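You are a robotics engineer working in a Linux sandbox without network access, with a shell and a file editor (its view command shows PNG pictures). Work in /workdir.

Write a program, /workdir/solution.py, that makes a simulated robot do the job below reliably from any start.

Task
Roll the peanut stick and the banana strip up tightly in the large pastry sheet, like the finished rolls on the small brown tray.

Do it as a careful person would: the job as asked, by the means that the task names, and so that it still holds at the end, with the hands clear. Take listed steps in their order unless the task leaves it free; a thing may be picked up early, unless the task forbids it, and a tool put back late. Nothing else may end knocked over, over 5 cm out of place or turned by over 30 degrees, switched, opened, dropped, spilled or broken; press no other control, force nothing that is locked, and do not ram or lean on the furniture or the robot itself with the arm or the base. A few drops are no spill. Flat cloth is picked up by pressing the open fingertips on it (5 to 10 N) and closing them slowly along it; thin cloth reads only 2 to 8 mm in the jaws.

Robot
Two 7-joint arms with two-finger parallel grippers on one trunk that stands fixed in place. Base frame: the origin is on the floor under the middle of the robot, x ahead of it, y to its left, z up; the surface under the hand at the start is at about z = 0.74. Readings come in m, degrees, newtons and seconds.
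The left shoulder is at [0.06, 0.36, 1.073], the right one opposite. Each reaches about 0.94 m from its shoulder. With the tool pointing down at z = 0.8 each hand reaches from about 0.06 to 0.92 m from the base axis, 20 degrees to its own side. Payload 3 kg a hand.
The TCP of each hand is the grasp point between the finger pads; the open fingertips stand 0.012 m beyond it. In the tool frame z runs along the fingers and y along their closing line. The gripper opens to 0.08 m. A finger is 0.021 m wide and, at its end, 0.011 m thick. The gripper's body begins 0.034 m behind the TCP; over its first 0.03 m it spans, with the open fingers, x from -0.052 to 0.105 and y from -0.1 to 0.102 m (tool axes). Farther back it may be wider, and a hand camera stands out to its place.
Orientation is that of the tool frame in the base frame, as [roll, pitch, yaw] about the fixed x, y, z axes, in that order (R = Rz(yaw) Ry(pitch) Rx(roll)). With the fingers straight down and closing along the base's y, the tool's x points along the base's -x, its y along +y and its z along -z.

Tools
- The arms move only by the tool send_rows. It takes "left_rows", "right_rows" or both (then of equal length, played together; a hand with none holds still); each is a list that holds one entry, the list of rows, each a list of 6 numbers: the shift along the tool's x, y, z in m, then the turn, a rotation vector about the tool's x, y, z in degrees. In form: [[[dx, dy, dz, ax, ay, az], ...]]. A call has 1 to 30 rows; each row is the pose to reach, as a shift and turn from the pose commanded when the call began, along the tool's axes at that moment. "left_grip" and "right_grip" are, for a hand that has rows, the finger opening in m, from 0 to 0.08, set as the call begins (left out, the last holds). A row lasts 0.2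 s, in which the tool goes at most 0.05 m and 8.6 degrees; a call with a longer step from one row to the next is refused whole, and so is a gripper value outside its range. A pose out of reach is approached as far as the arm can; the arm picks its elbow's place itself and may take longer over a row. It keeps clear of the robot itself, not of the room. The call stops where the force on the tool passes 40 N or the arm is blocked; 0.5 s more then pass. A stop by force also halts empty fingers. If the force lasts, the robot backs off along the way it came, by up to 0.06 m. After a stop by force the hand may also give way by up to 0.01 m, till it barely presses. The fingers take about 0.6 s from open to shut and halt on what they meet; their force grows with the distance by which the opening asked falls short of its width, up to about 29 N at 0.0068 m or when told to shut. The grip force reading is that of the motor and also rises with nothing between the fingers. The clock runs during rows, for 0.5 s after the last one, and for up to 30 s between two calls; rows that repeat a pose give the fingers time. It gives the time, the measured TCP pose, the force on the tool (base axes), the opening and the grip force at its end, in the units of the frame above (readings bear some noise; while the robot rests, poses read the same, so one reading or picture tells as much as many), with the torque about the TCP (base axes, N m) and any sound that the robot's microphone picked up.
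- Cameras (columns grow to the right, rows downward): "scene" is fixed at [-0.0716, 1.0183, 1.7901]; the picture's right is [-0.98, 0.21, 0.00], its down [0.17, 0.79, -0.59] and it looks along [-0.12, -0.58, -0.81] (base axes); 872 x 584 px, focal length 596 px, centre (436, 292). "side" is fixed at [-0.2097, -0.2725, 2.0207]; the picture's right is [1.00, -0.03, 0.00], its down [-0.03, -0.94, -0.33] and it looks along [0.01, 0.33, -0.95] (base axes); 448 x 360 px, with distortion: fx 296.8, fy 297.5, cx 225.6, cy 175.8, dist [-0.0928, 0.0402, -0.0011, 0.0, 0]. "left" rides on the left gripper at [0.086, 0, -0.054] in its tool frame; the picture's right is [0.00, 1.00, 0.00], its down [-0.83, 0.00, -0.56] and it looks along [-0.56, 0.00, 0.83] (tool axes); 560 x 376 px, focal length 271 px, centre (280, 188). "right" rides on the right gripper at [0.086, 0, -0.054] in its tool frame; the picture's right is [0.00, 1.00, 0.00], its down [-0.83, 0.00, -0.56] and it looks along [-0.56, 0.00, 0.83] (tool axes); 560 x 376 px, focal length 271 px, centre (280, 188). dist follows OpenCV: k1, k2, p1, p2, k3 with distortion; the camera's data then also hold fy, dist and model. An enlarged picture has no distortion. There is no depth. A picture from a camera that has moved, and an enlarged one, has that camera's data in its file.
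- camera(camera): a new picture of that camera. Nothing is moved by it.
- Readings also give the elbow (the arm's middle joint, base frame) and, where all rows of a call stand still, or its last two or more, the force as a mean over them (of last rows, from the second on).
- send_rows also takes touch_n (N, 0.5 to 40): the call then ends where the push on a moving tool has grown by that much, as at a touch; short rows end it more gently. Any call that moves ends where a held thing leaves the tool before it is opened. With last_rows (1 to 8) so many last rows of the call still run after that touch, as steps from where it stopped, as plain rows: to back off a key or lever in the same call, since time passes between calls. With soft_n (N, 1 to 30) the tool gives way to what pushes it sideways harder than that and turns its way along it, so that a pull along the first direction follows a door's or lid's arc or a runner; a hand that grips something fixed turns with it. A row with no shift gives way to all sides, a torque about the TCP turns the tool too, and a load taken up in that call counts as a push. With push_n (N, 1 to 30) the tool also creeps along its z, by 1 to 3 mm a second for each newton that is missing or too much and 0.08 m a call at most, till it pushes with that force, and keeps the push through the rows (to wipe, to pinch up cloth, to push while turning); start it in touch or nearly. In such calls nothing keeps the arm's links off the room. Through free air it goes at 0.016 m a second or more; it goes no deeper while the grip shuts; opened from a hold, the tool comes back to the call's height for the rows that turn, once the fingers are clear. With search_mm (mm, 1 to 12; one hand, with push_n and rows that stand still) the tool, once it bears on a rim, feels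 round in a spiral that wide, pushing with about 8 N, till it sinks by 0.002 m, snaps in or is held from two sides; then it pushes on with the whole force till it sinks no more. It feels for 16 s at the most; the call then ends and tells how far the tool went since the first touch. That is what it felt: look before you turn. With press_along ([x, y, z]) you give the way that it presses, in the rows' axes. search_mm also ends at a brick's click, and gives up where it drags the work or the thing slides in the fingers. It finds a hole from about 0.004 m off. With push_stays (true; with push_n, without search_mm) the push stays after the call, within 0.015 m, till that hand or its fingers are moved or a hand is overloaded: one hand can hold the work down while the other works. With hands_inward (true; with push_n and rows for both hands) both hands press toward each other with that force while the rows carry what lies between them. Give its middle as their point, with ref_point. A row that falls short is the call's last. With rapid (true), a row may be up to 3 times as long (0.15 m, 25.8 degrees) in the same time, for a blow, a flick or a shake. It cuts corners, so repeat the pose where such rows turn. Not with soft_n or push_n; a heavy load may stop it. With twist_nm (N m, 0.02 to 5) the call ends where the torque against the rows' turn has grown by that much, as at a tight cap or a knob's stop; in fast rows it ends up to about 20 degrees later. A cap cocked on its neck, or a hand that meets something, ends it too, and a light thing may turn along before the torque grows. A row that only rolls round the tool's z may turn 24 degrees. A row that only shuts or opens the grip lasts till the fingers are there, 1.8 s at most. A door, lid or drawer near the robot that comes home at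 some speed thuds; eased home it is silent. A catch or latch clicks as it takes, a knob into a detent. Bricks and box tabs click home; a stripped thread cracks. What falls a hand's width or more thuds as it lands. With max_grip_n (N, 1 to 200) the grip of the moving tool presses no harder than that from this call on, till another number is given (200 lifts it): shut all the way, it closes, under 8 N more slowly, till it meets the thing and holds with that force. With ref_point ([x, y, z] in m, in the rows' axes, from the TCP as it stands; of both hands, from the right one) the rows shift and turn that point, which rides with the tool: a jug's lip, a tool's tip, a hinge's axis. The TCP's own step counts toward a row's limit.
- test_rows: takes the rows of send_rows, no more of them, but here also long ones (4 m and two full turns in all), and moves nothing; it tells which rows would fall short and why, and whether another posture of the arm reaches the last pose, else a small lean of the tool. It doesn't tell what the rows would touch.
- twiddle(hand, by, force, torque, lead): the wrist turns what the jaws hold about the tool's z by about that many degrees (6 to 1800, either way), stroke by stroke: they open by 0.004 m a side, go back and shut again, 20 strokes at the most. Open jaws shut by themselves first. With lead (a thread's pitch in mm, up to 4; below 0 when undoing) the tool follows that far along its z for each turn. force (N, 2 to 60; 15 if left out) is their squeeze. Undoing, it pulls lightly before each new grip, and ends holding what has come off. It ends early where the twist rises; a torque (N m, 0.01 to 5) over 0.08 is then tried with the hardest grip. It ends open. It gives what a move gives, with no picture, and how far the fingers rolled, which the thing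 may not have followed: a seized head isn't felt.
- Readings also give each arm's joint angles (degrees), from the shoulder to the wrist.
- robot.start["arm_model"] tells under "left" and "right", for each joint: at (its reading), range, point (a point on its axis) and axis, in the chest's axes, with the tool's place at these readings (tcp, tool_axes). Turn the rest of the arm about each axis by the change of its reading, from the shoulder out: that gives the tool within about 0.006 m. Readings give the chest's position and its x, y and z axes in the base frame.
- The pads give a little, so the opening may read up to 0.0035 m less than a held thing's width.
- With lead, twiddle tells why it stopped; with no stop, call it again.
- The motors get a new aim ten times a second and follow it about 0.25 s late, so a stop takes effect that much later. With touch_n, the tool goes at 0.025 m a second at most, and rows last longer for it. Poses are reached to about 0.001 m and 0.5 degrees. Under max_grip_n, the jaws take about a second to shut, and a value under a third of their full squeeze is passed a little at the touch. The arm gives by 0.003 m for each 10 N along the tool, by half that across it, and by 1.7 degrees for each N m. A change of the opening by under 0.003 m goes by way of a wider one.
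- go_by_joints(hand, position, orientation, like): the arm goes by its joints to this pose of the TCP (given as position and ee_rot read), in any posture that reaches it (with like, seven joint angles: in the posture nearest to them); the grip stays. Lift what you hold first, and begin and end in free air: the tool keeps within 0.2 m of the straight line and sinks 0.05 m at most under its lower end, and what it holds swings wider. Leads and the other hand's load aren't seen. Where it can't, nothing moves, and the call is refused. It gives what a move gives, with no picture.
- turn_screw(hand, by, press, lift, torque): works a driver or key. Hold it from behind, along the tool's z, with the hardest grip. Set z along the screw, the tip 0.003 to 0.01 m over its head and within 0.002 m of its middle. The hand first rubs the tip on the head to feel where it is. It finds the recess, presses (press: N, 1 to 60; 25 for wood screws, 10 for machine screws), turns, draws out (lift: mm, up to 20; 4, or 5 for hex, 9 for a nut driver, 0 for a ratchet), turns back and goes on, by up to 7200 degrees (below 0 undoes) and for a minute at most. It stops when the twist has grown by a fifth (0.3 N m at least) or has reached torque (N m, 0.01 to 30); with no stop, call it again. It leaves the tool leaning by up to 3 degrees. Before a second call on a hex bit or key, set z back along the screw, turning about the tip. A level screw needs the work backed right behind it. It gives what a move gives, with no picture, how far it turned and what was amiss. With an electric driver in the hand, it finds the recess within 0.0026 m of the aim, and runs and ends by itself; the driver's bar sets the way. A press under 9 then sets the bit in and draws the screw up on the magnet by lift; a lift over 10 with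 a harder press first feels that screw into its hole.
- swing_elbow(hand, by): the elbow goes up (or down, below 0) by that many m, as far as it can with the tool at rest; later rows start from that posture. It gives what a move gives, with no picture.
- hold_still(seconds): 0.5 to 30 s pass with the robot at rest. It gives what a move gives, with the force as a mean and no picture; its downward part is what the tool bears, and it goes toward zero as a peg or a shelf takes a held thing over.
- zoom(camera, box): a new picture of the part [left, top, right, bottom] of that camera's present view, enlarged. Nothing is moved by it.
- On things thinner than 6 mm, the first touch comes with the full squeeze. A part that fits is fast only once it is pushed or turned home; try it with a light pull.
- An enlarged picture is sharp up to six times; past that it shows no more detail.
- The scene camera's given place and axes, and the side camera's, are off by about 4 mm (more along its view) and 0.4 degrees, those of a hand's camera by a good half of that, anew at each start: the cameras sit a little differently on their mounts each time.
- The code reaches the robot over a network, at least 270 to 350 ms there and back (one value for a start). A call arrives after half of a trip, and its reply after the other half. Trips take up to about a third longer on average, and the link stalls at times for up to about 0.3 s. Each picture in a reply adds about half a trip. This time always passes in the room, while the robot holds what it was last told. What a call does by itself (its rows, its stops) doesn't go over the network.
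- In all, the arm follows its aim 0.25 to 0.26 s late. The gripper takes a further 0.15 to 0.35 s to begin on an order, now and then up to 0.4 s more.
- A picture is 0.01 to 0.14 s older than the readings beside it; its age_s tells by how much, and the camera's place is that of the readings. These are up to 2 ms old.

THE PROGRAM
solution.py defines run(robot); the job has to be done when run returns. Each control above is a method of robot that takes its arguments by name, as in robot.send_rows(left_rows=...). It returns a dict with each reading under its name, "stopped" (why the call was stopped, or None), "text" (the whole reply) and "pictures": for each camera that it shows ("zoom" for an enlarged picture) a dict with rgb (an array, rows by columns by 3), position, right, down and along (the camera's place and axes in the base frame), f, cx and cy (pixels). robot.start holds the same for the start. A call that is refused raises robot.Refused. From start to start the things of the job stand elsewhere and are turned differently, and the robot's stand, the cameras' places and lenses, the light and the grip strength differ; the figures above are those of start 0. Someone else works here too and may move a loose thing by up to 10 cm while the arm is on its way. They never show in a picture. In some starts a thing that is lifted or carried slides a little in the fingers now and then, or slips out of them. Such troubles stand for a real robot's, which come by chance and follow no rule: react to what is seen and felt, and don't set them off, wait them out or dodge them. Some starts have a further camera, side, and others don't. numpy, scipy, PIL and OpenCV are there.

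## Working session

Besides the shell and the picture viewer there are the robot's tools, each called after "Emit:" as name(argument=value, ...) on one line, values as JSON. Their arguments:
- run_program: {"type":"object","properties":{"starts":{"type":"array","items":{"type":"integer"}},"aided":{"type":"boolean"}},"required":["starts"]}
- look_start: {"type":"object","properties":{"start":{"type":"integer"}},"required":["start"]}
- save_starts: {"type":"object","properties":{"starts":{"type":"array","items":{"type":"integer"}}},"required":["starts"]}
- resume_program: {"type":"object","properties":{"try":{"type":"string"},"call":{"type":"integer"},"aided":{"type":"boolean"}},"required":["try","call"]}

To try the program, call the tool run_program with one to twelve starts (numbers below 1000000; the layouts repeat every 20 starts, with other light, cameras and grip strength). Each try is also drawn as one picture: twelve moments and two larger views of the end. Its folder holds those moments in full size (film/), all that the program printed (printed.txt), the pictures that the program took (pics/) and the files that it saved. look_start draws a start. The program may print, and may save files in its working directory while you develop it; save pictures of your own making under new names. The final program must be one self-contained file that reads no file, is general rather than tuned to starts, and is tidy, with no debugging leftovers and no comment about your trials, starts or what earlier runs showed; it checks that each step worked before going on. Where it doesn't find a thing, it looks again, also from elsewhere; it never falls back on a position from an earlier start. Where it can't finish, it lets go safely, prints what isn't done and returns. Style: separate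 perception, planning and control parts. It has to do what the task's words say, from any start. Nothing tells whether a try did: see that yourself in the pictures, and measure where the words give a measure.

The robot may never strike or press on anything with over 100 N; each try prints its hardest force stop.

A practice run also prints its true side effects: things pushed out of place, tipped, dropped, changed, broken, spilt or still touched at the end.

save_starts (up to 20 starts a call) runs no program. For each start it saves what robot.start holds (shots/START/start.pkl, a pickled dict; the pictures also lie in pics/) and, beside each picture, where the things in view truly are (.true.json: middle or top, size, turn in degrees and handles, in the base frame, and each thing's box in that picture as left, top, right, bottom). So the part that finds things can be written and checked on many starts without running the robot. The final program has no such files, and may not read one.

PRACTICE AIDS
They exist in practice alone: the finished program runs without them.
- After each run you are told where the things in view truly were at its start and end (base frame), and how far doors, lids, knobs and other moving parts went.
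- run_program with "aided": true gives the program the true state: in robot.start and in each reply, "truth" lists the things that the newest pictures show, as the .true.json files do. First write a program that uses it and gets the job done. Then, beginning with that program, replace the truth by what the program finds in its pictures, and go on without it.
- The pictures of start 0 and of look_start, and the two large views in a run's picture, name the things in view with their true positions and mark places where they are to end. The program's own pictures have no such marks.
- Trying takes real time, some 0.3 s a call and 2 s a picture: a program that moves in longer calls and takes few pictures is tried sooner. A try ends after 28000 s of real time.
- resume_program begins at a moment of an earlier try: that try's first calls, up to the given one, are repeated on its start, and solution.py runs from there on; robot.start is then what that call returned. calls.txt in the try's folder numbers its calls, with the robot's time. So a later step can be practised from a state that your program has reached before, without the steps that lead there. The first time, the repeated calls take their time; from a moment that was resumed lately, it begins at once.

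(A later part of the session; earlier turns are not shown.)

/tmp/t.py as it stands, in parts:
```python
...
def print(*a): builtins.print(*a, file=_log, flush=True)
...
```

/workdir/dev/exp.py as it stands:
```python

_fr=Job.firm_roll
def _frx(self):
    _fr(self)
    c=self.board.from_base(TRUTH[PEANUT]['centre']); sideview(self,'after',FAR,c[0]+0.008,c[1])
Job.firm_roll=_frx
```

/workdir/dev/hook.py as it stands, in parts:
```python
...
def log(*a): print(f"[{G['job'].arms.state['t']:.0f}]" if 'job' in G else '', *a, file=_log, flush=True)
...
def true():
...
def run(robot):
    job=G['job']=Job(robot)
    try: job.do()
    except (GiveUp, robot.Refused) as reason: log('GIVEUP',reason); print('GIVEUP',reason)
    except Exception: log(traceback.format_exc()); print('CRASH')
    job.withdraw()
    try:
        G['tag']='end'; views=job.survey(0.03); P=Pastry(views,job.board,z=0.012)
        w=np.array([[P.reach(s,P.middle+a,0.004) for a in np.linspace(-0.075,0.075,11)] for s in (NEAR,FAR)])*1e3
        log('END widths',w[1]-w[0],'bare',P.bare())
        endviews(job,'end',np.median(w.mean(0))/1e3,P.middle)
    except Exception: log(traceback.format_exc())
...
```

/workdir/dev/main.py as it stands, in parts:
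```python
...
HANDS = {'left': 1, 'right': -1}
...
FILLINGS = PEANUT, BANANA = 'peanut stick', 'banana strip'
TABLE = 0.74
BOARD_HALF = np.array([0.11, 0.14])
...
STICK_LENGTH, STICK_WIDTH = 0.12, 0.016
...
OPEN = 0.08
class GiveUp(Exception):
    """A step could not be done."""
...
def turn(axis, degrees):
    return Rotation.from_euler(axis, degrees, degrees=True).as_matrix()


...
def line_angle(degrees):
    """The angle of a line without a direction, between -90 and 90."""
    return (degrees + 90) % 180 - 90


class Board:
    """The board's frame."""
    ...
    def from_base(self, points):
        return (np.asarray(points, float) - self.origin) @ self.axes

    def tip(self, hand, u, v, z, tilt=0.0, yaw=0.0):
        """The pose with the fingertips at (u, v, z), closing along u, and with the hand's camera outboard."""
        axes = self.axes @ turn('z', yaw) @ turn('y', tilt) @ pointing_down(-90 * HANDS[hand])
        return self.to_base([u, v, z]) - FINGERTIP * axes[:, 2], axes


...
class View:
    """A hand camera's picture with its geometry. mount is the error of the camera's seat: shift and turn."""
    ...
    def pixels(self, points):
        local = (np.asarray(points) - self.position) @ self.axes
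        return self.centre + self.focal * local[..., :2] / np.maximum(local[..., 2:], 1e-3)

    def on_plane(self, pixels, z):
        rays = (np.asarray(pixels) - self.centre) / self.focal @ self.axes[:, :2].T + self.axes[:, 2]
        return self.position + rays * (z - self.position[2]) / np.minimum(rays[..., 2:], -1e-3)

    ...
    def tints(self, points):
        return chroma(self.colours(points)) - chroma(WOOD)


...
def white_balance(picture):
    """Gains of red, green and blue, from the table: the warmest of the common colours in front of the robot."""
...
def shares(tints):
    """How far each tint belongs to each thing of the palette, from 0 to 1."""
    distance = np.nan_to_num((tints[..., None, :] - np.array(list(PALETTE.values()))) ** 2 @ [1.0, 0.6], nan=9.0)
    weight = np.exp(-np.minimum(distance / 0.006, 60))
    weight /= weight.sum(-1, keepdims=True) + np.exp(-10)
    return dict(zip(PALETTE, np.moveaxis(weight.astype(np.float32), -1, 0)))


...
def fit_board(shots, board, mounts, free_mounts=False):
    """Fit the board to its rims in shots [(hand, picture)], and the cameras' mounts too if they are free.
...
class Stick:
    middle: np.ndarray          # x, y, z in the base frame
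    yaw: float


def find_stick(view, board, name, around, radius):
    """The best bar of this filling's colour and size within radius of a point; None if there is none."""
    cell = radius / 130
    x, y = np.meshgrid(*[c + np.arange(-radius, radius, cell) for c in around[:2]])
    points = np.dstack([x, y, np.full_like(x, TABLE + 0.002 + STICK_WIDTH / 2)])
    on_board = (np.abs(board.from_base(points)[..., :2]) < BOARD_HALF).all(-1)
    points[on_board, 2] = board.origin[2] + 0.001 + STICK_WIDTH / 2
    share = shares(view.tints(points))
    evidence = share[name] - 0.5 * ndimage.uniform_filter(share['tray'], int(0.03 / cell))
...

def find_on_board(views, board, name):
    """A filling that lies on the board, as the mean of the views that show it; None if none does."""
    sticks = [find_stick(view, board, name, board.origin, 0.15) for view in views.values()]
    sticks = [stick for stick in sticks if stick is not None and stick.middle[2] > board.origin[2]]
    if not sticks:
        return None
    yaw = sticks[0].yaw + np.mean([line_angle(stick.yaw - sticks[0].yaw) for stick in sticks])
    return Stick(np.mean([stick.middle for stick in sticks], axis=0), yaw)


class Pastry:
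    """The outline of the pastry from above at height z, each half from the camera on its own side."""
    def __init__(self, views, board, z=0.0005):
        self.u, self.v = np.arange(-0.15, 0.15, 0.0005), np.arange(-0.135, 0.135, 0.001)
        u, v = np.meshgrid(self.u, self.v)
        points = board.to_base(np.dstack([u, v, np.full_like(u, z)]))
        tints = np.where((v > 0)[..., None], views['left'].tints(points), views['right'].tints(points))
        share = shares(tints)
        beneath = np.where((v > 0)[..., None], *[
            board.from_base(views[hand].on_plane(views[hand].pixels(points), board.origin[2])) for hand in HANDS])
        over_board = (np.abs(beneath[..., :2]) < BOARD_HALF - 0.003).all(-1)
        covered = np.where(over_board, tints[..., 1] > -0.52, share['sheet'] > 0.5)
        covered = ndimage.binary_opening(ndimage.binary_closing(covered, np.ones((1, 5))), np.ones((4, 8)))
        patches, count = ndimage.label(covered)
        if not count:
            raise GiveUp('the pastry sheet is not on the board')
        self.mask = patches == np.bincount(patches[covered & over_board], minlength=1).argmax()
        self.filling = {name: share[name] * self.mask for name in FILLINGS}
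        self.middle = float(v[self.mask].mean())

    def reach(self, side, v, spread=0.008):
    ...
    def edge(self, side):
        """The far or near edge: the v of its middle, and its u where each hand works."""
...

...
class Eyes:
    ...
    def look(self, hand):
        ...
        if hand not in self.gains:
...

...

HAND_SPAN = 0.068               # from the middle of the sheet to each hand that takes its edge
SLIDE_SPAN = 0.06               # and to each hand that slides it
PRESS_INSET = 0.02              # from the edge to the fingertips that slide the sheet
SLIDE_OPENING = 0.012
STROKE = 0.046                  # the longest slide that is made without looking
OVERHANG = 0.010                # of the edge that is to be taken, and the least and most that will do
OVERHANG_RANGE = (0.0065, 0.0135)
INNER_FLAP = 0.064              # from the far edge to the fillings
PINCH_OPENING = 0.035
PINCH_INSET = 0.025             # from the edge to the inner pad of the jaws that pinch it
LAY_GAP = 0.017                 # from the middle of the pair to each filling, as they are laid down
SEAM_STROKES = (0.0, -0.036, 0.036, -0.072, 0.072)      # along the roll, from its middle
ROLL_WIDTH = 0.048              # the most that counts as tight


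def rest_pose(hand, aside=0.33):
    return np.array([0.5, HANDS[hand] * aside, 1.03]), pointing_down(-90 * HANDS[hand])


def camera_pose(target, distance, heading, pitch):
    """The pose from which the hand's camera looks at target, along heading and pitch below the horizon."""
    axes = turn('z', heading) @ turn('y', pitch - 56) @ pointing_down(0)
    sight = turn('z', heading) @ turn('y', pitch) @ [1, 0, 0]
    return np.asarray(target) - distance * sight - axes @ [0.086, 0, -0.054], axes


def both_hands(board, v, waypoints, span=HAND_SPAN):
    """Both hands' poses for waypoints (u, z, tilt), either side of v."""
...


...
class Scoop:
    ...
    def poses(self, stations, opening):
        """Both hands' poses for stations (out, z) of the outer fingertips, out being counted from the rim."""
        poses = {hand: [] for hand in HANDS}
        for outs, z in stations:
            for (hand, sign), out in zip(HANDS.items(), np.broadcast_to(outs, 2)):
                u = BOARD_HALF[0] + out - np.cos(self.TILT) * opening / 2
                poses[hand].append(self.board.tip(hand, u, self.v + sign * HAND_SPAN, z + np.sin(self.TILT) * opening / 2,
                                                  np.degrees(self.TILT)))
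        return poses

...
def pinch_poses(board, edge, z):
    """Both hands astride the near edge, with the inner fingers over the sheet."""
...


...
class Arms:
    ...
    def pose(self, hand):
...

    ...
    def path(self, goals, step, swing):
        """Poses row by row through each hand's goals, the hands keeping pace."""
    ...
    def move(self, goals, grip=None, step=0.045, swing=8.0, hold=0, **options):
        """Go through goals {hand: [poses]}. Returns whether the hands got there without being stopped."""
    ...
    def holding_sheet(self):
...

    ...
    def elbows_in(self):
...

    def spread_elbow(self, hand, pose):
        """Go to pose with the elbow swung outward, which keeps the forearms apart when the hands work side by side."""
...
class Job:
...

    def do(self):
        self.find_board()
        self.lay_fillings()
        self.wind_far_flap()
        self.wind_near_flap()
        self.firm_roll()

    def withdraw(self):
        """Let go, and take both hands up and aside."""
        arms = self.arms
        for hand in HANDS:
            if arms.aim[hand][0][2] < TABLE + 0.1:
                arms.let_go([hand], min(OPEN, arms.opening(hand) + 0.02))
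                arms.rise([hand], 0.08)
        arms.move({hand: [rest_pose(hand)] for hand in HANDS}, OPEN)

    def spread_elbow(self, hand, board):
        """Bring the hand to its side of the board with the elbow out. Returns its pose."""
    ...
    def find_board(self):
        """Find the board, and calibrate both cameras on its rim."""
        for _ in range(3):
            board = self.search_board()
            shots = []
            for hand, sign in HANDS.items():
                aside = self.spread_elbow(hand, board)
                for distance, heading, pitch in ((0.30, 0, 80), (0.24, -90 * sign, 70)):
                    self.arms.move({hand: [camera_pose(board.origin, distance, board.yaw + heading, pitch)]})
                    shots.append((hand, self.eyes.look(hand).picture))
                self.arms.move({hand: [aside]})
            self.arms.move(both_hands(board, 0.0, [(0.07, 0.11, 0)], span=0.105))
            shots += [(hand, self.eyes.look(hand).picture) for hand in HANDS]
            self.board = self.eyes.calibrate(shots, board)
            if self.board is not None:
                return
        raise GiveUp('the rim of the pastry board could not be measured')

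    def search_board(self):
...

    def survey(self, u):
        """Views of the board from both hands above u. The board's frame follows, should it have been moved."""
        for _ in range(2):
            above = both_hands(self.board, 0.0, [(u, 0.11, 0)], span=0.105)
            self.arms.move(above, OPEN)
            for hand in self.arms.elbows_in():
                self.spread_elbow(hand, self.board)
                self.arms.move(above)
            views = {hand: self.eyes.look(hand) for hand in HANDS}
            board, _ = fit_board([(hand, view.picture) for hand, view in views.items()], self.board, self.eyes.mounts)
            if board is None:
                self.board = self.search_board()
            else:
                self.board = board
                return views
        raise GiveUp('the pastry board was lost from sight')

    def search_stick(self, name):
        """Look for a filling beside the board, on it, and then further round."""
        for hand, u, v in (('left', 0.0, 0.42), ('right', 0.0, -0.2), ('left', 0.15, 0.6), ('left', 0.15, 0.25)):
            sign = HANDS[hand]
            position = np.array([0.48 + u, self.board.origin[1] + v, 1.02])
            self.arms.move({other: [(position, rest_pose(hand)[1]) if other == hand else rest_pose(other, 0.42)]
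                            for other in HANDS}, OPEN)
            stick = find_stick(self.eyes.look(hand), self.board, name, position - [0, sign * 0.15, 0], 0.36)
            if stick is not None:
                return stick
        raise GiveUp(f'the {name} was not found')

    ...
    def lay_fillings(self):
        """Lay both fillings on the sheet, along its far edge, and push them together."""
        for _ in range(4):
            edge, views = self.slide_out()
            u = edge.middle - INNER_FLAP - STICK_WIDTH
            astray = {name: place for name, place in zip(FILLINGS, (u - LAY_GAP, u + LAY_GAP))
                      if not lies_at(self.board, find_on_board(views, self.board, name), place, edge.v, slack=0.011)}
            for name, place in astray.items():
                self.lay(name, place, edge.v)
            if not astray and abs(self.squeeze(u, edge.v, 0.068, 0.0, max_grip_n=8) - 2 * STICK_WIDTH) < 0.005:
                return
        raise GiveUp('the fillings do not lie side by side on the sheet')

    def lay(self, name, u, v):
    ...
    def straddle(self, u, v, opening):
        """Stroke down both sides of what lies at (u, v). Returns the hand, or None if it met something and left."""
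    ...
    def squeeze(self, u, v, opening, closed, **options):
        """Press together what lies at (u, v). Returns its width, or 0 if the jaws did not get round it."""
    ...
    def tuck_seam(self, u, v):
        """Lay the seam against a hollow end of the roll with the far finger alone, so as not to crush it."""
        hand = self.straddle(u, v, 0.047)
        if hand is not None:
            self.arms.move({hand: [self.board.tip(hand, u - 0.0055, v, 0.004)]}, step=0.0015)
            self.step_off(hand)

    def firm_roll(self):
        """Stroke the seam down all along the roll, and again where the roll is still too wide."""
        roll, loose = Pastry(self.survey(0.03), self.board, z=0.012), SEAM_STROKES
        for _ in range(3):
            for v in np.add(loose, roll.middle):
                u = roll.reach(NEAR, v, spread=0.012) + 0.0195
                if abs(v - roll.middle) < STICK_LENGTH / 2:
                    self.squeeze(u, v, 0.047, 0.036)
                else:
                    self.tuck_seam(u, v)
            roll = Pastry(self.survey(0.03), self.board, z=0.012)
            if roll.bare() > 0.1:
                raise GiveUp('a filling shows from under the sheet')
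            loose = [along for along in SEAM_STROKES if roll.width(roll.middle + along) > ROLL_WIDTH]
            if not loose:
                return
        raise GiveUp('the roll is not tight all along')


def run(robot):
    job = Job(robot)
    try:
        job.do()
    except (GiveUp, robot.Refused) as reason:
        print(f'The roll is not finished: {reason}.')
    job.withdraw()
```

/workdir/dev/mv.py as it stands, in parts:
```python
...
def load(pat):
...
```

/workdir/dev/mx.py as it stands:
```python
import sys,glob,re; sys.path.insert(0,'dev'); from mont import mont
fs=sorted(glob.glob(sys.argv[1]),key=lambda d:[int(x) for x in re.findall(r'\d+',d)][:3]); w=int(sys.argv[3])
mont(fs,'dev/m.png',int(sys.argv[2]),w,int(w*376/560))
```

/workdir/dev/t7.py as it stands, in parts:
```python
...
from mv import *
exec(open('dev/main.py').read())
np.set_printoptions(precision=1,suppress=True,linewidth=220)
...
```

```bash
cd /workdir; cp dev/main.py dev/old/main6.py; python3 - <<'EOF'
s=open('dev/main.py').read()
def rep(a,b,n=1):
    global s
    assert s.count(a)==n,(s.count(a),a)
    s=s.replace(a,b)
a=s.index("def find_stick"); b=s.index("def find_on_board")
s=s[:a]+'''def bar_kernel(yaw, cell):
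    """A filter that gives the mean over a filling at this yaw, less the mean over a band round it."""
    span = np.arange(-int(0.08 / cell), int(0.08 / cell) + 1) * cell
    along, across = np.moveaxis(np.abs(np.dstack(np.meshgrid(span, span)) @ turn('z', yaw)[:2, :2]), -1, 0)
    past_end = along - STICK_LENGTH / 2
    core = (past_end < -0.002) & (across < 0.006)
    band = (past_end < 0.018) & (across < 0.02) & ((past_end > 0.008) | (across > 0.014))
    return core / core.sum() - band / band.sum()


def find_stick(view, board, name, around, radius):
    """The best bar of this filling's colour and size within radius of a point; None if there is none."""
    cell = radius / 130
    x, y = np.meshgrid(*[c + np.arange(-radius, radius, cell) for c in around[:2]])
    points = np.dstack([x, y, np.full_like(x, TABLE + 0.002 + STICK_WIDTH / 2)])
    on_board = (np.abs(board.from_base(points)[..., :2]) < BOARD_HALF).all(-1)
    points[on_board, 2] = board.origin[2] + 0.001 + STICK_WIDTH / 2

    # The tray's wall has the colour of the peanut stick, and the stick's nuts that of the table.
    share = shares(view.tints(points))
    by_tray = ndimage.maximum_filter(ndimage.uniform_filter(share['tray'], int(0.02 / cell)), int(0.06 / cell)) > 0.4
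    evidence = ndimage.grey_closing(share[name] * ~by_tray, int(0.008 / cell))

    matches = {yaw: cv2.filter2D(evidence, -1, bar_kernel(yaw, cell), borderType=cv2.BORDER_CONSTANT)
               for yaw in range(0, 180, 6)}
    yaw, match = max(matches.items(), key=lambda item: item[1].max())
    if match.max() < 0.45:
        return None
    rough = Stick(points[np.unravel_index(match.argmax(), match.shape)], yaw)
    return fit_stick(view, view.pixels(points[evidence > 0.5]), rough)


def fit_stick(view, pixels, rough):
    """Fit a filling to the pixels of its colour that lie about a rough estimate."""
    middle, yaw = rough.middle, rough.yaw
    sides, tops = view.on_plane(pixels, middle[2]), view.on_plane(pixels, middle[2] + 0.4 * STICK_WIDTH)
    for _ in range(3):
        axes = turn('z', yaw)
        along, across, _ = ((sides - middle) @ axes).T
        own = (np.abs(along) < STICK_LENGTH / 2 + 0.015) & (np.abs(across) < 0.012)
        slope, offset = np.polyfit(along[own], across[own], 1)
        middle = middle + axes @ [np.percentile((tops[own] - middle) @ axes[:, 0], [1, 99]).mean(), offset, 0]
        yaw += np.degrees(np.arctan(slope))
    return Stick(middle, yaw)


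'''+s[b:]
rep('''        patches, count = ndimage.label(covered)
        if not count:
            raise GiveUp('the pastry sheet is not on the board')
        self.mask = patches == np.bincount(patches[covered & over_board], minlength=1).argmax()
        self.filling = {name: share[name] * self.mask for name in FILLINGS}
        self.middle = float(v[self.mask].mean())
''','''        patches, _ = ndimage.label(covered)
        self.mask = covered & (patches == np.bincount(patches[covered & over_board], minlength=1).argmax())
        self.filling = {name: share[name] * self.mask for name in FILLINGS}

    @property
    def found(self):
        return self.mask.any(axis=1).sum() * (self.v[1] - self.v[0]) > STICK_LENGTH

    @property
    def middle(self):
        """The v of the pastry's middle."""
        return float(np.average(self.v, weights=self.mask.sum(axis=1)))
''')
a=s.index("    def survey"); b=s.index("    def search_stick")
s=s[:a]+'''    def survey(self, u):
        """Views of board and sheet from above u, or failing that from elsewhere. The board's frame is kept true."""
        for viewpoint in ((u, 0.11, 0), (u, 0.11, 0), (0.0, 0.16, 0)):
            above = both_hands(self.board, 0.0, [viewpoint], span=SURVEY_SPAN)
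            self.arms.move(above, OPEN)
            for hand in self.arms.elbows_in():
                self.spread_elbow(hand, self.board)
                self.arms.move(above)
            views = {hand: self.eyes.look(hand) for hand in HANDS}
            board, _ = fit_board([(hand, view.picture) for hand, view in views.items()], self.board, self.eyes.mounts)
            self.board = board or self.search_board()
            if board and Pastry(views, board).found:
                return views
        raise GiveUp('the pastry sheet is not to be seen on its board')

'''+s[b:]
rep("[(0.07, 0.11, 0)], span=0.105)","[(0.07, 0.11, 0)], span=SURVEY_SPAN)")
a=s.index("HAND_SPAN = 0.068"); b=s.index("def rest_pose")
s=s[:a]+'''HAND_SPAN = 0.068               # from the middle of the sheet to each hand that takes its edge
SLIDE_SPAN = 0.06               # to each hand that slides it
SURVEY_SPAN = 0.105             # and to each hand that looks at it

PRESS_INSET = 0.02              # from the edge to the fingertips that slide the sheet
SLIDE_OPENING = 0.012
STROKE = 0.046                  # the longest slide that is made without looking
OVERHANG = 0.010                # of the edge that is to be taken, and the least and most that will do
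OVERHANG_RANGE = (0.0065, 0.0135)

STICK_OPENING = 0.027           # of the jaws round a filling, and round the pair of them
PAIR_OPENING = 0.068
INNER_FLAP = 0.064              # from the far edge to the fillings
LAY_GAP = 0.017                 # from the middle of the pair to each filling, as they are laid down

PINCH_OPENING = 0.035
PINCH_INSET = 0.025             # from the edge to the inner pad of the jaws that pinch it

SEAM_STROKES = (0.0, -0.036, 0.036, -0.072, 0.072)      # along the roll, from its middle
SEAM_OPENING = 0.047            # of the jaws that stroke the seam down, and what they press the roll to
PRESSED_WIDTH = 0.036
ROLL_WIDTH = 0.039              # once it has sprung back, and the most that counts as tight
TIGHT_WIDTH = 0.048


'''+s[b:]
rep("0.027)","STICK_OPENING)",3)
rep('''            if not astray and abs(self.squeeze(u, edge.v, 0.068, 0.0, max_grip_n=8) - 2 * STICK_WIDTH) < 0.005:
                return
''','''            if not astray:
                width = self.squeeze(u, edge.v, PAIR_OPENING, 0.0, max_grip_n=8)
                if abs(width - 2 * STICK_WIDTH) < 0.005:
                    return
''')
rep("self.straddle(u, v, 0.047)","self.straddle(u, v, SEAM_OPENING)")
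rep("            self.arms.move({hand: [self.board.tip(hand, u - 0.0055, v, 0.004)]}, step=0.0015)\n","            inward = (SEAM_OPENING - PRESSED_WIDTH) / 2\n            self.arms.move({hand: [self.board.tip(hand, u - inward, v, 0.004)]}, step=0.0015)\n")
rep("spread=0.012) + 0.0195","spread=0.012) + ROLL_WIDTH / 2")
rep("self.squeeze(u, v, 0.047, 0.036)","self.squeeze(u, v, SEAM_OPENING, PRESSED_WIDTH)")
rep("along) > ROLL_WIDTH]","along) > TIGHT_WIDTH]")
a=s.index("    def do(self)"); b=s.index("    def withdraw")
s=s[:a]+'''    def steps(self):
        return [('finding the pastry board', self.find_board),
                ('laying the fillings on the sheet', self.lay_fillings),
                ('winding the far flap', self.wind_far_flap),
                ('winding the near flap', self.wind_near_flap),
                ('firming the roll', self.firm_roll)]

'''+s[b:]
a=s.index("def run(robot)")
s=s[:a]+'''def run(robot):
    job = Job(robot)
    to_do = job.steps()
    try:
        while to_do:
            to_do[0][1]()
            to_do.pop(0)
    except (GiveUp, robot.Refused) as reason:
        print(f'Stopped: {reason}. Not done: {", ".join(name for name, _ in to_do)}.')
    finally:
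        job.withdraw()
'''
open('dev/main.py','w').write(s)
h=open('dev/hook.py').read().replace("    try: job.do()\n","    try: [step() for _,step in job.steps()]\n"); open('dev/hook.py','w').write(h)
EOF
awk 'length>120{print FILENAME": "FNR": "$0}' dev/main.py
```

```text
dev/main.py: 449:                 poses[hand].append(self.board.tip(hand, u, self.v + sign * HAND_SPAN, z + np.sin(self.TILT) * opening / 2,
dev/main.py: 490:         over = [(foot - side * slack * radius * np.sin(angle), self.height + slack * radius * np.cos(angle), lean * part)
dev/main.py: 759:             if np.linalg.norm(stick.middle - expected.middle) < 0.015 and abs(line_angle(stick.yaw - expected.yaw)) < 10:
dev/main.py: 860:             if any(arms.move(pinch_poses(self.board, edge, 0.006), 0.0, hold=2) for _ in range(3)) and arms.holding_sheet():
```

```bash
cd /workdir; python3 - <<'EOF'
s=open('dev/main.py').read()
def rep(a,b,n=1):
    global s
    assert s.count(a)==n,(s.count(a),a)
    s=s.replace(a,b)
rep('''        poses = {hand: [] for hand in HANDS}
        for outs, z in stations:
            for (hand, sign), out in zip(HANDS.items(), np.broadcast_to(outs, 2)):
                u = BOARD_HALF[0] + out - np.cos(self.TILT) * opening / 2
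                poses[hand].append(self.board.tip(hand, u, self.v + sign * HAND_SPAN, z + np.sin(self.TILT) * opening / 2,
                                                  np.degrees(self.TILT)))
''','''        inward, upward = np.cos(self.TILT) * opening / 2, np.sin(self.TILT) * opening / 2
        poses = {hand: [] for hand in HANDS}
        for outs, z in stations:
            for (hand, sign), out in zip(HANDS.items(), np.broadcast_to(outs, 2)):
                poses[hand].append(self.board.tip(hand, BOARD_HALF[0] + out - inward, self.v + sign * HAND_SPAN,
                                                  z + upward, np.degrees(self.TILT)))
''')
rep('''        over = [(foot - side * slack * radius * np.sin(angle), self.height + slack * radius * np.cos(angle), lean * part)
                for angle, slack, part in zip(np.radians([0, 25, 50, 70]), (0.9, 0.92, 0.95, 1.0), (0, 0.3, 0.6, 0.9))]
''','''        radii = radius * np.array([0.9, 0.92, 0.95, 1.0])
        over = [(foot - side * reach * np.sin(angle), self.height + reach * np.cos(angle), lean * part)
                for angle, reach, part in zip(np.radians([0, 25, 50, 70]), radii, (0, 0.3, 0.6, 0.9))]
''')
rep("if np.linalg.norm(stick.middle - expected.middle) < 0.015 and abs(line_angle(stick.yaw - expected.yaw)) < 10:","if stick.is_near(expected):")
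rep('''    yaw: float


def bar_kernel''','''    yaw: float

    def is_near(self, other):
        return np.linalg.norm(self.middle - other.middle) < 0.015 and abs(line_angle(self.yaw - other.yaw)) < 10


def bar_kernel''')
rep('''            if any(arms.move(pinch_poses(self.board, edge, 0.006), 0.0, hold=2) for _ in range(3)) and arms.holding_sheet():
''','''            lifted = pinch_poses(self.board, edge, 0.006)
            if any(arms.move(lifted, 0.0, hold=2) for _ in range(3)) and arms.holding_sheet():
''')
open('dev/main.py','w').write(s)
EOF
awk 'length>120{print FILENAME": "FNR": "$0}' dev/main.py
cat > dev/t9.py <<'EOF'
import sys,glob,pickle,numpy as np,time
sys.path.insert(0,'dev'); from main import *
E={}
for d in sorted(glob.glob('runs/052_*')+glob.glob('runs/046_start812')+glob.glob('runs/041_start729')):
    if '5057' in d: continue
    g={}
    for f in sorted(glob.glob(d+'/v*.pkl')):
        tag=f.split('_')[-2]; hand=f.split('_')[-1][:-4]
        if hand in g and not (tag.startswith('searchstick') or tag in('laype','layba')): continue
        D=pickle.load(open(f,'rb'))
        if hand not in g: g[hand]=white_balance(D['pic']); continue
        n=PEANUT if tag.endswith('pe') else BANANA; t=D['truth'][n]
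        V=View(dict(D['pic'],rgb=D['pic']['rgb']*g[hand]),D['mount']); big='search' in tag; p=V.position
        t0=time.time(); s=find_stick(V,Board(*D['board']),n,p-[0,HANDS[hand]*0.236,0] if big else p+V.axes[:,2]*0.15,0.36 if big else 0.16); dt=time.time()-t0
        e=(s.middle-t['centre'])@turn('z',t['yaw'])*1e3
        E.setdefault((n,big),[]).append([*np.abs(e[:2]),abs(line_angle(s.yaw-t['yaw'])),dt])
for k,v in E.items(): print(k,len(v),np.median(v,0).round(1),np.max(v,0).round(1))
EOF
python3 dev/t9.py; cat dev/main.py dev/hook.py dev/side.py dev/exp.py > solution.py
```

```text
('peanut stick', True) 11 [3.2 1.1 0.6 0.4] [5.4 5.1 4.  0.6]
('peanut stick', False) 22 [1.6 0.4 0.7 0.5] [4.  2.  2.1 0.6]
('banana strip', True) 11 [1.5 1.3 0.3 0.4] [4.1 2.8 0.7 0.5]
('banana strip', False) 22 [1.  0.5 0.3 0.5] [3.7 2.4 0.6 0.6]
```

Emit:
run_program(starts=[5057,817,837,832,852,809,829,811,813,819,815,816], aided=true)

```text
start 5057: the program ran to its end; ended at 294 s after 164 calls; force stops 0; side effects: none; picture: runs/053_start5057/film.png
truly, at the start (base frame, m): large pastry sheet middle [0.429, -0.1, 0.756]; peanut stick middle [0.45, 0.173, 0.752], turned -104.0 degrees; banana strip middle [0.528, 0.141, 0.752], turned -104.0 degrees; filling dish middle [0.477, 0.167, 0.745], turned -104.0 degrees; blue pastry board middle [0.447, -0.106, 0.748], turned -89.0 degrees; finished pastry roll middle [0.705, 0.003, 0.754], turned -85.0 degrees; small brown tray middle [0.735, 0.004, 0.751], turned -88.0 degrees; finished pastry roll middle [0.763, 0.005, 0.754], turned -92.0 degrees
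truly, at the end (base frame, m): large pastry sheet middle [0.479, -0.104, 0.767]; peanut stick middle [0.467, -0.105, 0.765], turned -90.0 degrees; banana strip middle [0.483, -0.106, 0.765], turned -90.0 degrees; filling dish middle [0.478, 0.167, 0.745], turned -104.0 degrees; blue pastry board middle [0.447, -0.106, 0.748], turned -89.0 degrees; finished pastry roll middle [0.705, 0.003, 0.754], turned -85.0 degrees; small brown tray middle [0.735, 0.004, 0.751], turned -88.0 degrees; finished pastry roll middle [0.763, 0.005, 0.754], turned -92.0 degrees

start 817: the program ran to its end; ended at 307 s after 171 calls; force stops 0; side effects: none; picture: runs/053_start817/film.png
truly, at the start (base frame, m): large pastry sheet middle [0.429, -0.1, 0.756]; peanut stick middle [0.45, 0.174, 0.752], turned -104.0 degrees; banana strip middle [0.528, 0.141, 0.752], turned -104.0 degrees; filling dish middle [0.477, 0.167, 0.745], turned -104.0 degrees; blue pastry board middle [0.447, -0.105, 0.748], turned -89.0 degrees; finished pastry roll middle [0.705, 0.003, 0.754], turned -85.0 degrees; small brown tray middle [0.735, 0.004, 0.751], turned -88.0 degrees; finished pastry roll middle [0.763, 0.005, 0.754], turned -92.0 degrees
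truly, at the end (base frame, m): large pastry sheet middle [0.476, -0.098, 0.766]; peanut stick middle [0.464, -0.097, 0.765], turned -90.0 degrees; banana strip middle [0.48, -0.098, 0.765], turned -89.0 degrees; filling dish middle [0.477, 0.167, 0.745], turned -104.0 degrees; blue pastry board middle [0.448, -0.105, 0.748], turned -89.0 degrees; finished pastry roll middle [0.705, 0.003, 0.754], turned -85.0 degrees; small brown tray middle [0.735, 0.004, 0.751], turned -88.0 degrees; finished pastry roll middle [0.763, 0.005, 0.754], turned -92.0 degrees

start 837: the program ran to its end; ended at 289 s after 164 calls; force stops 0; side effects: none; picture: runs/053_start837/film.png
truly, at the start (base frame, m): large pastry sheet middle [0.429, -0.1, 0.756]; peanut stick middle [0.45, 0.174, 0.752], turned -104.0 degrees; banana strip middle [0.528, 0.141, 0.752], turned -104.0 degrees; blue pastry board middle [0.447, -0.105, 0.748], turned -89.0 degrees; finished pastry roll middle [0.705, 0.003, 0.754], turned -85.0 degrees; small brown tray middle [0.735, 0.004, 0.751], turned -88.0 degrees; finished pastry roll middle [0.763, 0.005, 0.754], turned -92.0 degrees; filling dish middle [0.477, 0.167, 0.745], turned -104.0 degrees
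truly, at the end (base frame, m): large pastry sheet middle [0.474, -0.1, 0.767]; peanut stick middle [0.461, -0.101, 0.765], turned -88.0 degrees; banana strip middle [0.477, -0.1, 0.765], turned -88.0 degrees; filling dish middle [0.477, 0.167, 0.745], turned -104.0 degrees; blue pastry board middle [0.448, -0.105, 0.748], turned -89.0 degrees; finished pastry roll middle [0.705, 0.003, 0.754], turned -85.0 degrees; small brown tray middle [0.735, 0.004, 0.751], turned -88.0 degrees; finished pastry roll middle [0.763, 0.005, 0.754], turned -92.0 degrees

start 832: the program ran to its end; ended at 300 s after 165 calls; force stops 0; side effects: none; picture: runs/053_start832/film.png
truly, at the start (base frame, m): large pastry sheet middle [0.329, 0.0, 0.756]; peanut stick middle [0.328, 0.275, 0.752], turned -88.0 degrees; banana strip middle [0.413, 0.26, 0.752], turned -90.0 degrees; finished pastry roll middle [0.598, 0.059, 0.754], turned -86.0 degrees; blue pastry board middle [0.345, 0.007, 0.748], turned -92.0 degrees; small brown tray middle [0.628, 0.059, 0.751], turned -89.0 degrees; finished pastry roll middle [0.656, 0.06, 0.754], turned -93.0 degrees; filling dish middle [0.385, 0.26, 0.745], turned -90.0 degrees
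truly, at the end (base frame, m): large pastry sheet middle [0.379, 0.001, 0.767]; peanut stick middle [0.367, 0.001, 0.766], turned -90.0 degrees; banana strip middle [0.384, 0.004, 0.765], turned -90.0 degrees; filling dish middle [0.384, 0.262, 0.745], turned -88.0 degrees; blue pastry board middle [0.345, 0.007, 0.748], turned -92.0 degrees; finished pastry roll middle [0.598, 0.059, 0.754], turned -86.0 degrees; small brown tray middle [0.628, 0.059, 0.751], turned -89.0 degrees; finished pastry roll middle [0.656, 0.06, 0.754], turned -93.0 degrees

start 852: the program ran to its end; ended at 302 s after 165 calls; force stops 0; side effects: none; picture: runs/053_start852/film.png
truly, at the start (base frame, m): large pastry sheet middle [0.329, 0.0, 0.756]; peanut stick middle [0.328, 0.275, 0.752], turned -88.0 degrees; banana strip middle [0.413, 0.26, 0.752], turned -90.0 degrees; filling dish middle [0.385, 0.26, 0.745], turned -90.0 degrees; blue pastry board middle [0.345, 0.007, 0.748], turned -92.0 degrees; finished pastry roll middle [0.598, 0.059, 0.754], turned -86.0 degrees; small brown tray middle [0.628, 0.06, 0.751], turned -89.0 degrees; finished pastry roll middle [0.656, 0.06, 0.754], turned -93.0 degrees
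truly, at the end (base frame, m): large pastry sheet middle [0.374, 0.001, 0.766]; peanut stick middle [0.361, 0.002, 0.765], turned -91.0 degrees; banana strip middle [0.377, 0.001, 0.765], turned -91.0 degrees; filling dish middle [0.385, 0.26, 0.745], turned -89.0 degrees; blue pastry board middle [0.345, 0.007, 0.748], turned -92.0 degrees; finished pastry roll middle [0.598, 0.059, 0.754], turned -86.0 degrees; small brown tray middle [0.628, 0.06, 0.751], turned -89.0 degrees; finished pastry roll middle [0.656, 0.06, 0.754], turned -93.0 degrees

start 809: the program ran to its end; ended at 317 s after 165 calls; force stops 0; side effects: none; picture: runs/053_start809/film.png
truly, at the start (base frame, m): large pastry sheet middle [0.329, 0.0, 0.756]; peanut stick middle [0.259, 0.286, 0.748], turned 156.0 degrees; banana strip middle [0.385, 0.3, 0.752], turned 147.0 degrees; finished pastry roll middle [0.61, 0.082, 0.754], turned -80.0 degrees; small brown tray middle [0.641, 0.086, 0.751], turned -83.0 degrees; finished pastry roll middle [0.668, 0.09, 0.754], turned -87.0 degrees; filling dish middle [0.387, 0.291, 0.745], turned -84.0 degrees; blue pastry board middle [0.362, -0.003, 0.748], turned -91.0 degrees
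truly, at the end (base frame, m): large pastry sheet middle [0.394, -0.002, 0.766]; peanut stick middle [0.383, -0.001, 0.765], turned 90.0 degrees; banana strip middle [0.399, -0.002, 0.765], turned 90.0 degrees; filling dish middle [0.387, 0.291, 0.745], turned -84.0 degrees; blue pastry board middle [0.363, -0.003, 0.748], turned -91.0 degrees; finished pastry roll middle [0.61, 0.082, 0.754], turned -80.0 degrees; small brown tray middle [0.641, 0.086, 0.751], turned -83.0 degrees; finished pastry roll middle [0.668, 0.09, 0.754], turned -87.0 degrees

start 829: the program ran to its end; ended at 319 s after 172 calls; force stops 0; side effects: none; picture: runs/053_start829/film.png
truly, at the start (base frame, m): large pastry sheet middle [0.329, 0.0, 0.756]; peanut stick middle [0.259, 0.286, 0.748], turned 156.0 degrees; banana strip middle [0.385, 0.3, 0.752], turned 147.0 degrees; finished pastry roll middle [0.61, 0.082, 0.754], turned -80.0 degrees; blue pastry board middle [0.362, -0.003, 0.748], turned -91.0 degrees; small brown tray middle [0.641, 0.086, 0.751], turned -83.0 degrees; finished pastry roll middle [0.668, 0.09, 0.754], turned -87.0 degrees; filling dish middle [0.387, 0.291, 0.745], turned -84.0 degrees
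truly, at the end (base frame, m): large pastry sheet middle [0.392, 0.001, 0.767]; peanut stick middle [0.379, 0.001, 0.766], turned 88.0 degrees; banana strip middle [0.396, 0.001, 0.765], turned 88.0 degrees; filling dish middle [0.387, 0.291, 0.745], turned -84.0 degrees; blue pastry board middle [0.363, -0.003, 0.748], turned -91.0 degrees; finished pastry roll middle [0.61, 0.082, 0.754], turned -80.0 degrees; small brown tray middle [0.641, 0.086, 0.751], turned -83.0 degrees; finished pastry roll middle [0.668, 0.09, 0.754], turned -87.0 degrees

start 811: the program ran to its end; ended at 313 s after 169 calls; force stops 0; side effects: none; picture: runs/053_start811/film.png
truly, at the start (base frame, m): large pastry sheet middle [0.329, 0.0, 0.756]; peanut stick middle [0.268, 0.223, 0.748], turned -97.0 degrees; banana strip middle [0.525, 0.34, 0.748], turned -92.0 degrees; finished pastry roll middle [0.6, 0.015, 0.754], turned -99.0 degrees; finished pastry roll middle [0.657, 0.003, 0.754], turned -106.0 degrees; small brown tray middle [0.63, 0.009, 0.751], turned -102.0 degrees; blue pastry board middle [0.363, 0.007, 0.748], turned -90.0 degrees; filling dish middle [0.385, 0.26, 0.745], turned -90.0 degrees
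truly, at the end (base frame, m): large pastry sheet middle [0.399, -0.001, 0.767]; peanut stick middle [0.388, -0.001, 0.765], turned -91.0 degrees; banana strip middle [0.404, -0.005, 0.765], turned -91.0 degrees; filling dish middle [0.385, 0.26, 0.745], turned -90.0 degrees; blue pastry board middle [0.363, 0.007, 0.748], turned -90.0 degrees; finished pastry roll middle [0.6, 0.015, 0.754], turned -99.0 degrees; small brown tray middle [0.63, 0.009, 0.751], turned -102.0 degrees; finished pastry roll middle [0.657, 0.003, 0.754], turned -106.0 degrees

start 813: the program ran to its end; ended at 303 s after 170 calls; force stops 0; side effects: none; picture: runs/053_start813/film.png
truly, at the start (base frame, m): large pastry sheet middle [0.379, 0.05, 0.756]; peanut stick middle [0.552, 0.379, 0.748], turned 101.0 degrees; banana strip middle [0.465, 0.29, 0.752], turned -105.0 degrees; finished pastry roll middle [0.658, 0.096, 0.754], turned -115.0 degrees; finished pastry roll middle [0.709, 0.068, 0.754], turned -122.0 degrees; small brown tray middle [0.685, 0.081, 0.751], turned -118.0 degrees; filling dish middle [0.435, 0.31, 0.745], turned -90.0 degrees; blue pastry board middle [0.39, 0.053, 0.748], turned -84.0 degrees
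truly, at the end (base frame, m): large pastry sheet middle [0.42, 0.046, 0.767]; peanut stick middle [0.408, 0.041, 0.765], turned 96.0 degrees; banana strip middle [0.423, 0.048, 0.765], turned -84.0 degrees; filling dish middle [0.435, 0.31, 0.745], turned -90.0 degrees; blue pastry board middle [0.39, 0.053, 0.748], turned -84.0 degrees; finished pastry roll middle [0.658, 0.096, 0.754], turned -115.0 degrees; small brown tray middle [0.685, 0.081, 0.751], turned -118.0 degrees; long drive roller middle [0.566, -0.062, 0.527], turned 180.0 degrees; finished pastry roll middle [0.709, 0.068, 0.754], turned -122.0 degrees; pastry roller base middle [0.575, 0.2, 0.572], turned -90.0 degrees; peanut roll pack middle [0.603, -0.3, 0.514], turned -88.0 degrees; black thumb nut middle [0.575, 0.37, 0.513], turned -90.0 degrees; black thumb nut middle [0.575, 0.43, 0.513], turned -90.0 degrees; roller tray middle [0.685, -0.06, 0.515], turned -90.0 degrees; snack tray middle [0.685, -0.3, 0.506], turned -90.0 degrees; black thumb nut middle [0.575, 0.49, 0.513], turned -90.0 degrees

start 819: the program ran to its end; ended at 291 s after 157 calls; force stops 0; side effects: none; picture: runs/053_start819/film.png
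truly, at the start (base frame, m): large pastry sheet middle [0.479, -0.05, 0.756]; peanut stick middle [0.407, 0.268, 0.748], turned -74.0 degrees; banana strip middle [0.563, 0.21, 0.752], turned -90.0 degrees; filling dish middle [0.535, 0.21, 0.745], turned -90.0 degrees; finished pastry roll middle [0.761, -0.04, 0.754], turned -59.0 degrees; blue pastry board middle [0.473, -0.039, 0.748], turned -90.0 degrees; small brown tray middle [0.788, -0.026, 0.751], turned -62.0 degrees; finished pastry roll middle [0.812, -0.013, 0.754], turned -66.0 degrees
truly, at the end (base frame, m): large pastry sheet middle [0.507, -0.048, 0.767]; peanut stick middle [0.497, -0.048, 0.765], turned -91.0 degrees; banana strip middle [0.513, -0.049, 0.765], turned -91.0 degrees; filling dish middle [0.535, 0.21, 0.745], turned -90.0 degrees; blue pastry board middle [0.473, -0.039, 0.748], turned -90.0 degrees; finished pastry roll middle [0.761, -0.04, 0.754], turned -59.0 degrees; small brown tray middle [0.788, -0.026, 0.751], turned -62.0 degrees; finished pastry roll middle [0.812, -0.013, 0.754], turned -66.0 degrees; peanut roll pack middle [0.703, -0.4, 0.514], turned -88.0 degrees

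start 815: the program ran to its end; ended at 278 s after 157 calls; force stops 0; side effects: none; picture: runs/053_start815/film.png
truly, at the start (base frame, m): large pastry sheet middle [0.479, -0.05, 0.756]; peanut stick middle [0.417, 0.29, 0.748], turned 62.0 degrees; banana strip middle [0.563, 0.21, 0.752], turned -90.0 degrees; filling dish middle [0.535, 0.21, 0.745], turned -90.0 degrees; blue pastry board middle [0.483, -0.054, 0.748], turned -88.0 degrees; finished pastry roll middle [0.767, 0.005, 0.754], turned -75.0 degrees; small brown tray middle [0.797, 0.011, 0.751], turned -78.0 degrees; finished pastry roll middle [0.824, 0.017, 0.754], turned -82.0 degrees
truly, at the end (base frame, m): large pastry sheet middle [0.513, -0.053, 0.766]; peanut stick middle [0.5, -0.058, 0.765], turned 91.0 degrees; banana strip middle [0.516, -0.055, 0.765], turned -89.0 degrees; filling dish middle [0.535, 0.21, 0.745], turned -90.0 degrees; blue pastry board middle [0.483, -0.054, 0.748], turned -88.0 degrees; finished pastry roll middle [0.767, 0.005, 0.754], turned -75.0 degrees; small brown tray middle [0.797, 0.011, 0.751], turned -78.0 degrees; finished pastry roll middle [0.824, 0.017, 0.754], turned -82.0 degrees

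start 816: the program ran to its end; ended at 288 s after 164 calls; force stops 0; side effects: none; picture: runs/053_start816/film.png
truly, at the start (base frame, m): large pastry sheet middle [0.479, -0.1, 0.756]; peanut stick middle [0.558, 0.154, 0.752], turned 61.0 degrees; banana strip middle [0.671, 0.187, 0.748], turned 102.0 degrees; filling dish middle [0.535, 0.16, 0.745], turned -90.0 degrees; blue pastry board middle [0.496, -0.098, 0.748], turned -98.0 degrees; finished pastry roll middle [0.756, -0.02, 0.754], turned -95.0 degrees; small brown tray middle [0.786, -0.024, 0.751], turned -98.0 degrees; finished pastry roll middle [0.813, -0.028, 0.754], turned -102.0 degrees
truly, at the end (base frame, m): large pastry sheet middle [0.525, -0.101, 0.766]; peanut stick middle [0.513, -0.099, 0.765], turned 81.0 degrees; banana strip middle [0.528, -0.107, 0.765], turned 81.0 degrees; filling dish middle [0.535, 0.16, 0.745], turned -90.0 degrees; blue pastry board middle [0.496, -0.098, 0.748], turned -98.0 degrees; finished pastry roll middle [0.756, -0.02, 0.754], turned -95.0 degrees; small brown tray middle [0.786, -0.024, 0.751], turned -98.0 degrees; finished pastry roll middle [0.813, -0.028, 0.754], turned -102.0 degrees
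```

```bash
cd /workdir; cat > dev/sum.sh <<'EOF'
#!/bin/bash
# summary of the newest batch (or batch $1)
b=${1:-$(ls runs | grep _start | tail -1 | cut -d_ -f1)}
for d in runs/${b}_start*; do echo "${d##*start}: $(grep -h END $d/log.txt | sed -e 's/END widths//' | cut -c1-86)"; grep -h -E 'GIVEUP|Traceback|LEAN|GAP|-> False|FAILED' $d/log.txt | grep -v "'touch_n': 2.5" | sed -e 's/; the commanded pose.*got//' | cut -c1-200; grep -E " lay(pe|ba) .*'max_grip_n': 12.*_grip': 0.0\}" $d/calls.log | awk '{for(i=1;i<=NF;i++) if($i=="w" && $(i+1)>0.0156) print "   wide grasp", $1, $2, $(i+1)}'; done
python3 dev/mx.py "runs/${b}_*/x*.png" 6 300; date
EOF
chmod +x dev/sum.sh; dev/sum.sh
```

```text
5057: [290]  [40.  39.5 37.8 38.5 39.  38.5 39.  39.  39.  40.5 40.5] bare 9.828884309778628
[109]    MOVE FAILED stopped in row 8 (left hand): the force on the tool changed by as much as was asked [('left', array([ 0.4, -0.9,  2.9]))] {'step': 0.003, 'touch_n': 4}
809: [312]  [41.5 42.  41.  41.5 42.  42.  41.  38.  37.8 40.8 40. ] bare 0.001294733087221
811: [309]  [41.8 39.5 38.  39.  41.  41.  39.  39.  40.3 41.5 41. ] bare 0.002320857842763
813: [298]  [42.  41.5 39.8 41.5 42.5 42.5 42.  42.5 43.  42.  42. ] bare 5.259253084659585
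[250]    MOVE FAILED stopped in row 3 (left hand): the held thing left the tool; the commanded pose is now the measured one [('left', array([ 0.2,  0.1, -0.4]))] {'hold': 2}
815: [273]  [40.3 41.  41.  41.8 42.5 42.5 43.3 43.5 44.3 44.5 44. ] bare 0.001770497237642
816: [284]  [39.5 39.5 40.  40.5 41.  41.3 40.5 40.  40.  39.3 38.5] bare 0.006457285086313
817: [302]  [43.5 44.  43.  43.5 44.  43.5 43.5 42.5 42.  42.5 43.3] bare 0.005269013841946
[120]    MOVE FAILED stopped in row 8 (left hand): the force on the tool changed by as much as was asked [('left', array([-0.9,  0.5,  2.9]))] {'step': 0.003, 'touch_n': 4}
819: [286]  [40.  40.  38.8 38.  38.5 38.  39.  39.3 40.5 40.5 42.3] bare 0.012912111481030
829: [314]  [38.5 40.  40.  41.5 40.5 40.5 40.5 40.5 41.  41.  40. ] bare 0.004221011698246
832: [293]  [41.8 40.  39.5 39.5 40.  41.  41.  40.5 40.  40.5 38.5] bare 0.005563026169935
   wide grasp [87.9] laype 0.0178
837: [285]  [45.5 45.  44.5 45.3 46.  45.5 45.  44.  43.5 41.8 38.8] bare 0.005668495098749
[106]    MOVE FAILED stopped in row 7 (left hand): the force on the tool changed by as much as was asked [('left', array([ 0.3, -0.1,  3. ]))] {'step': 0.003, 'touch_n': 4}
852: [295]  [43.  43.5 43.  44.  44.5 44.  44.  43.5 43.5 44.  45. ] bare 0.006114147106806
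   wide grasp [90.0] laype 0.018
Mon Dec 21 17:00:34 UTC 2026
```

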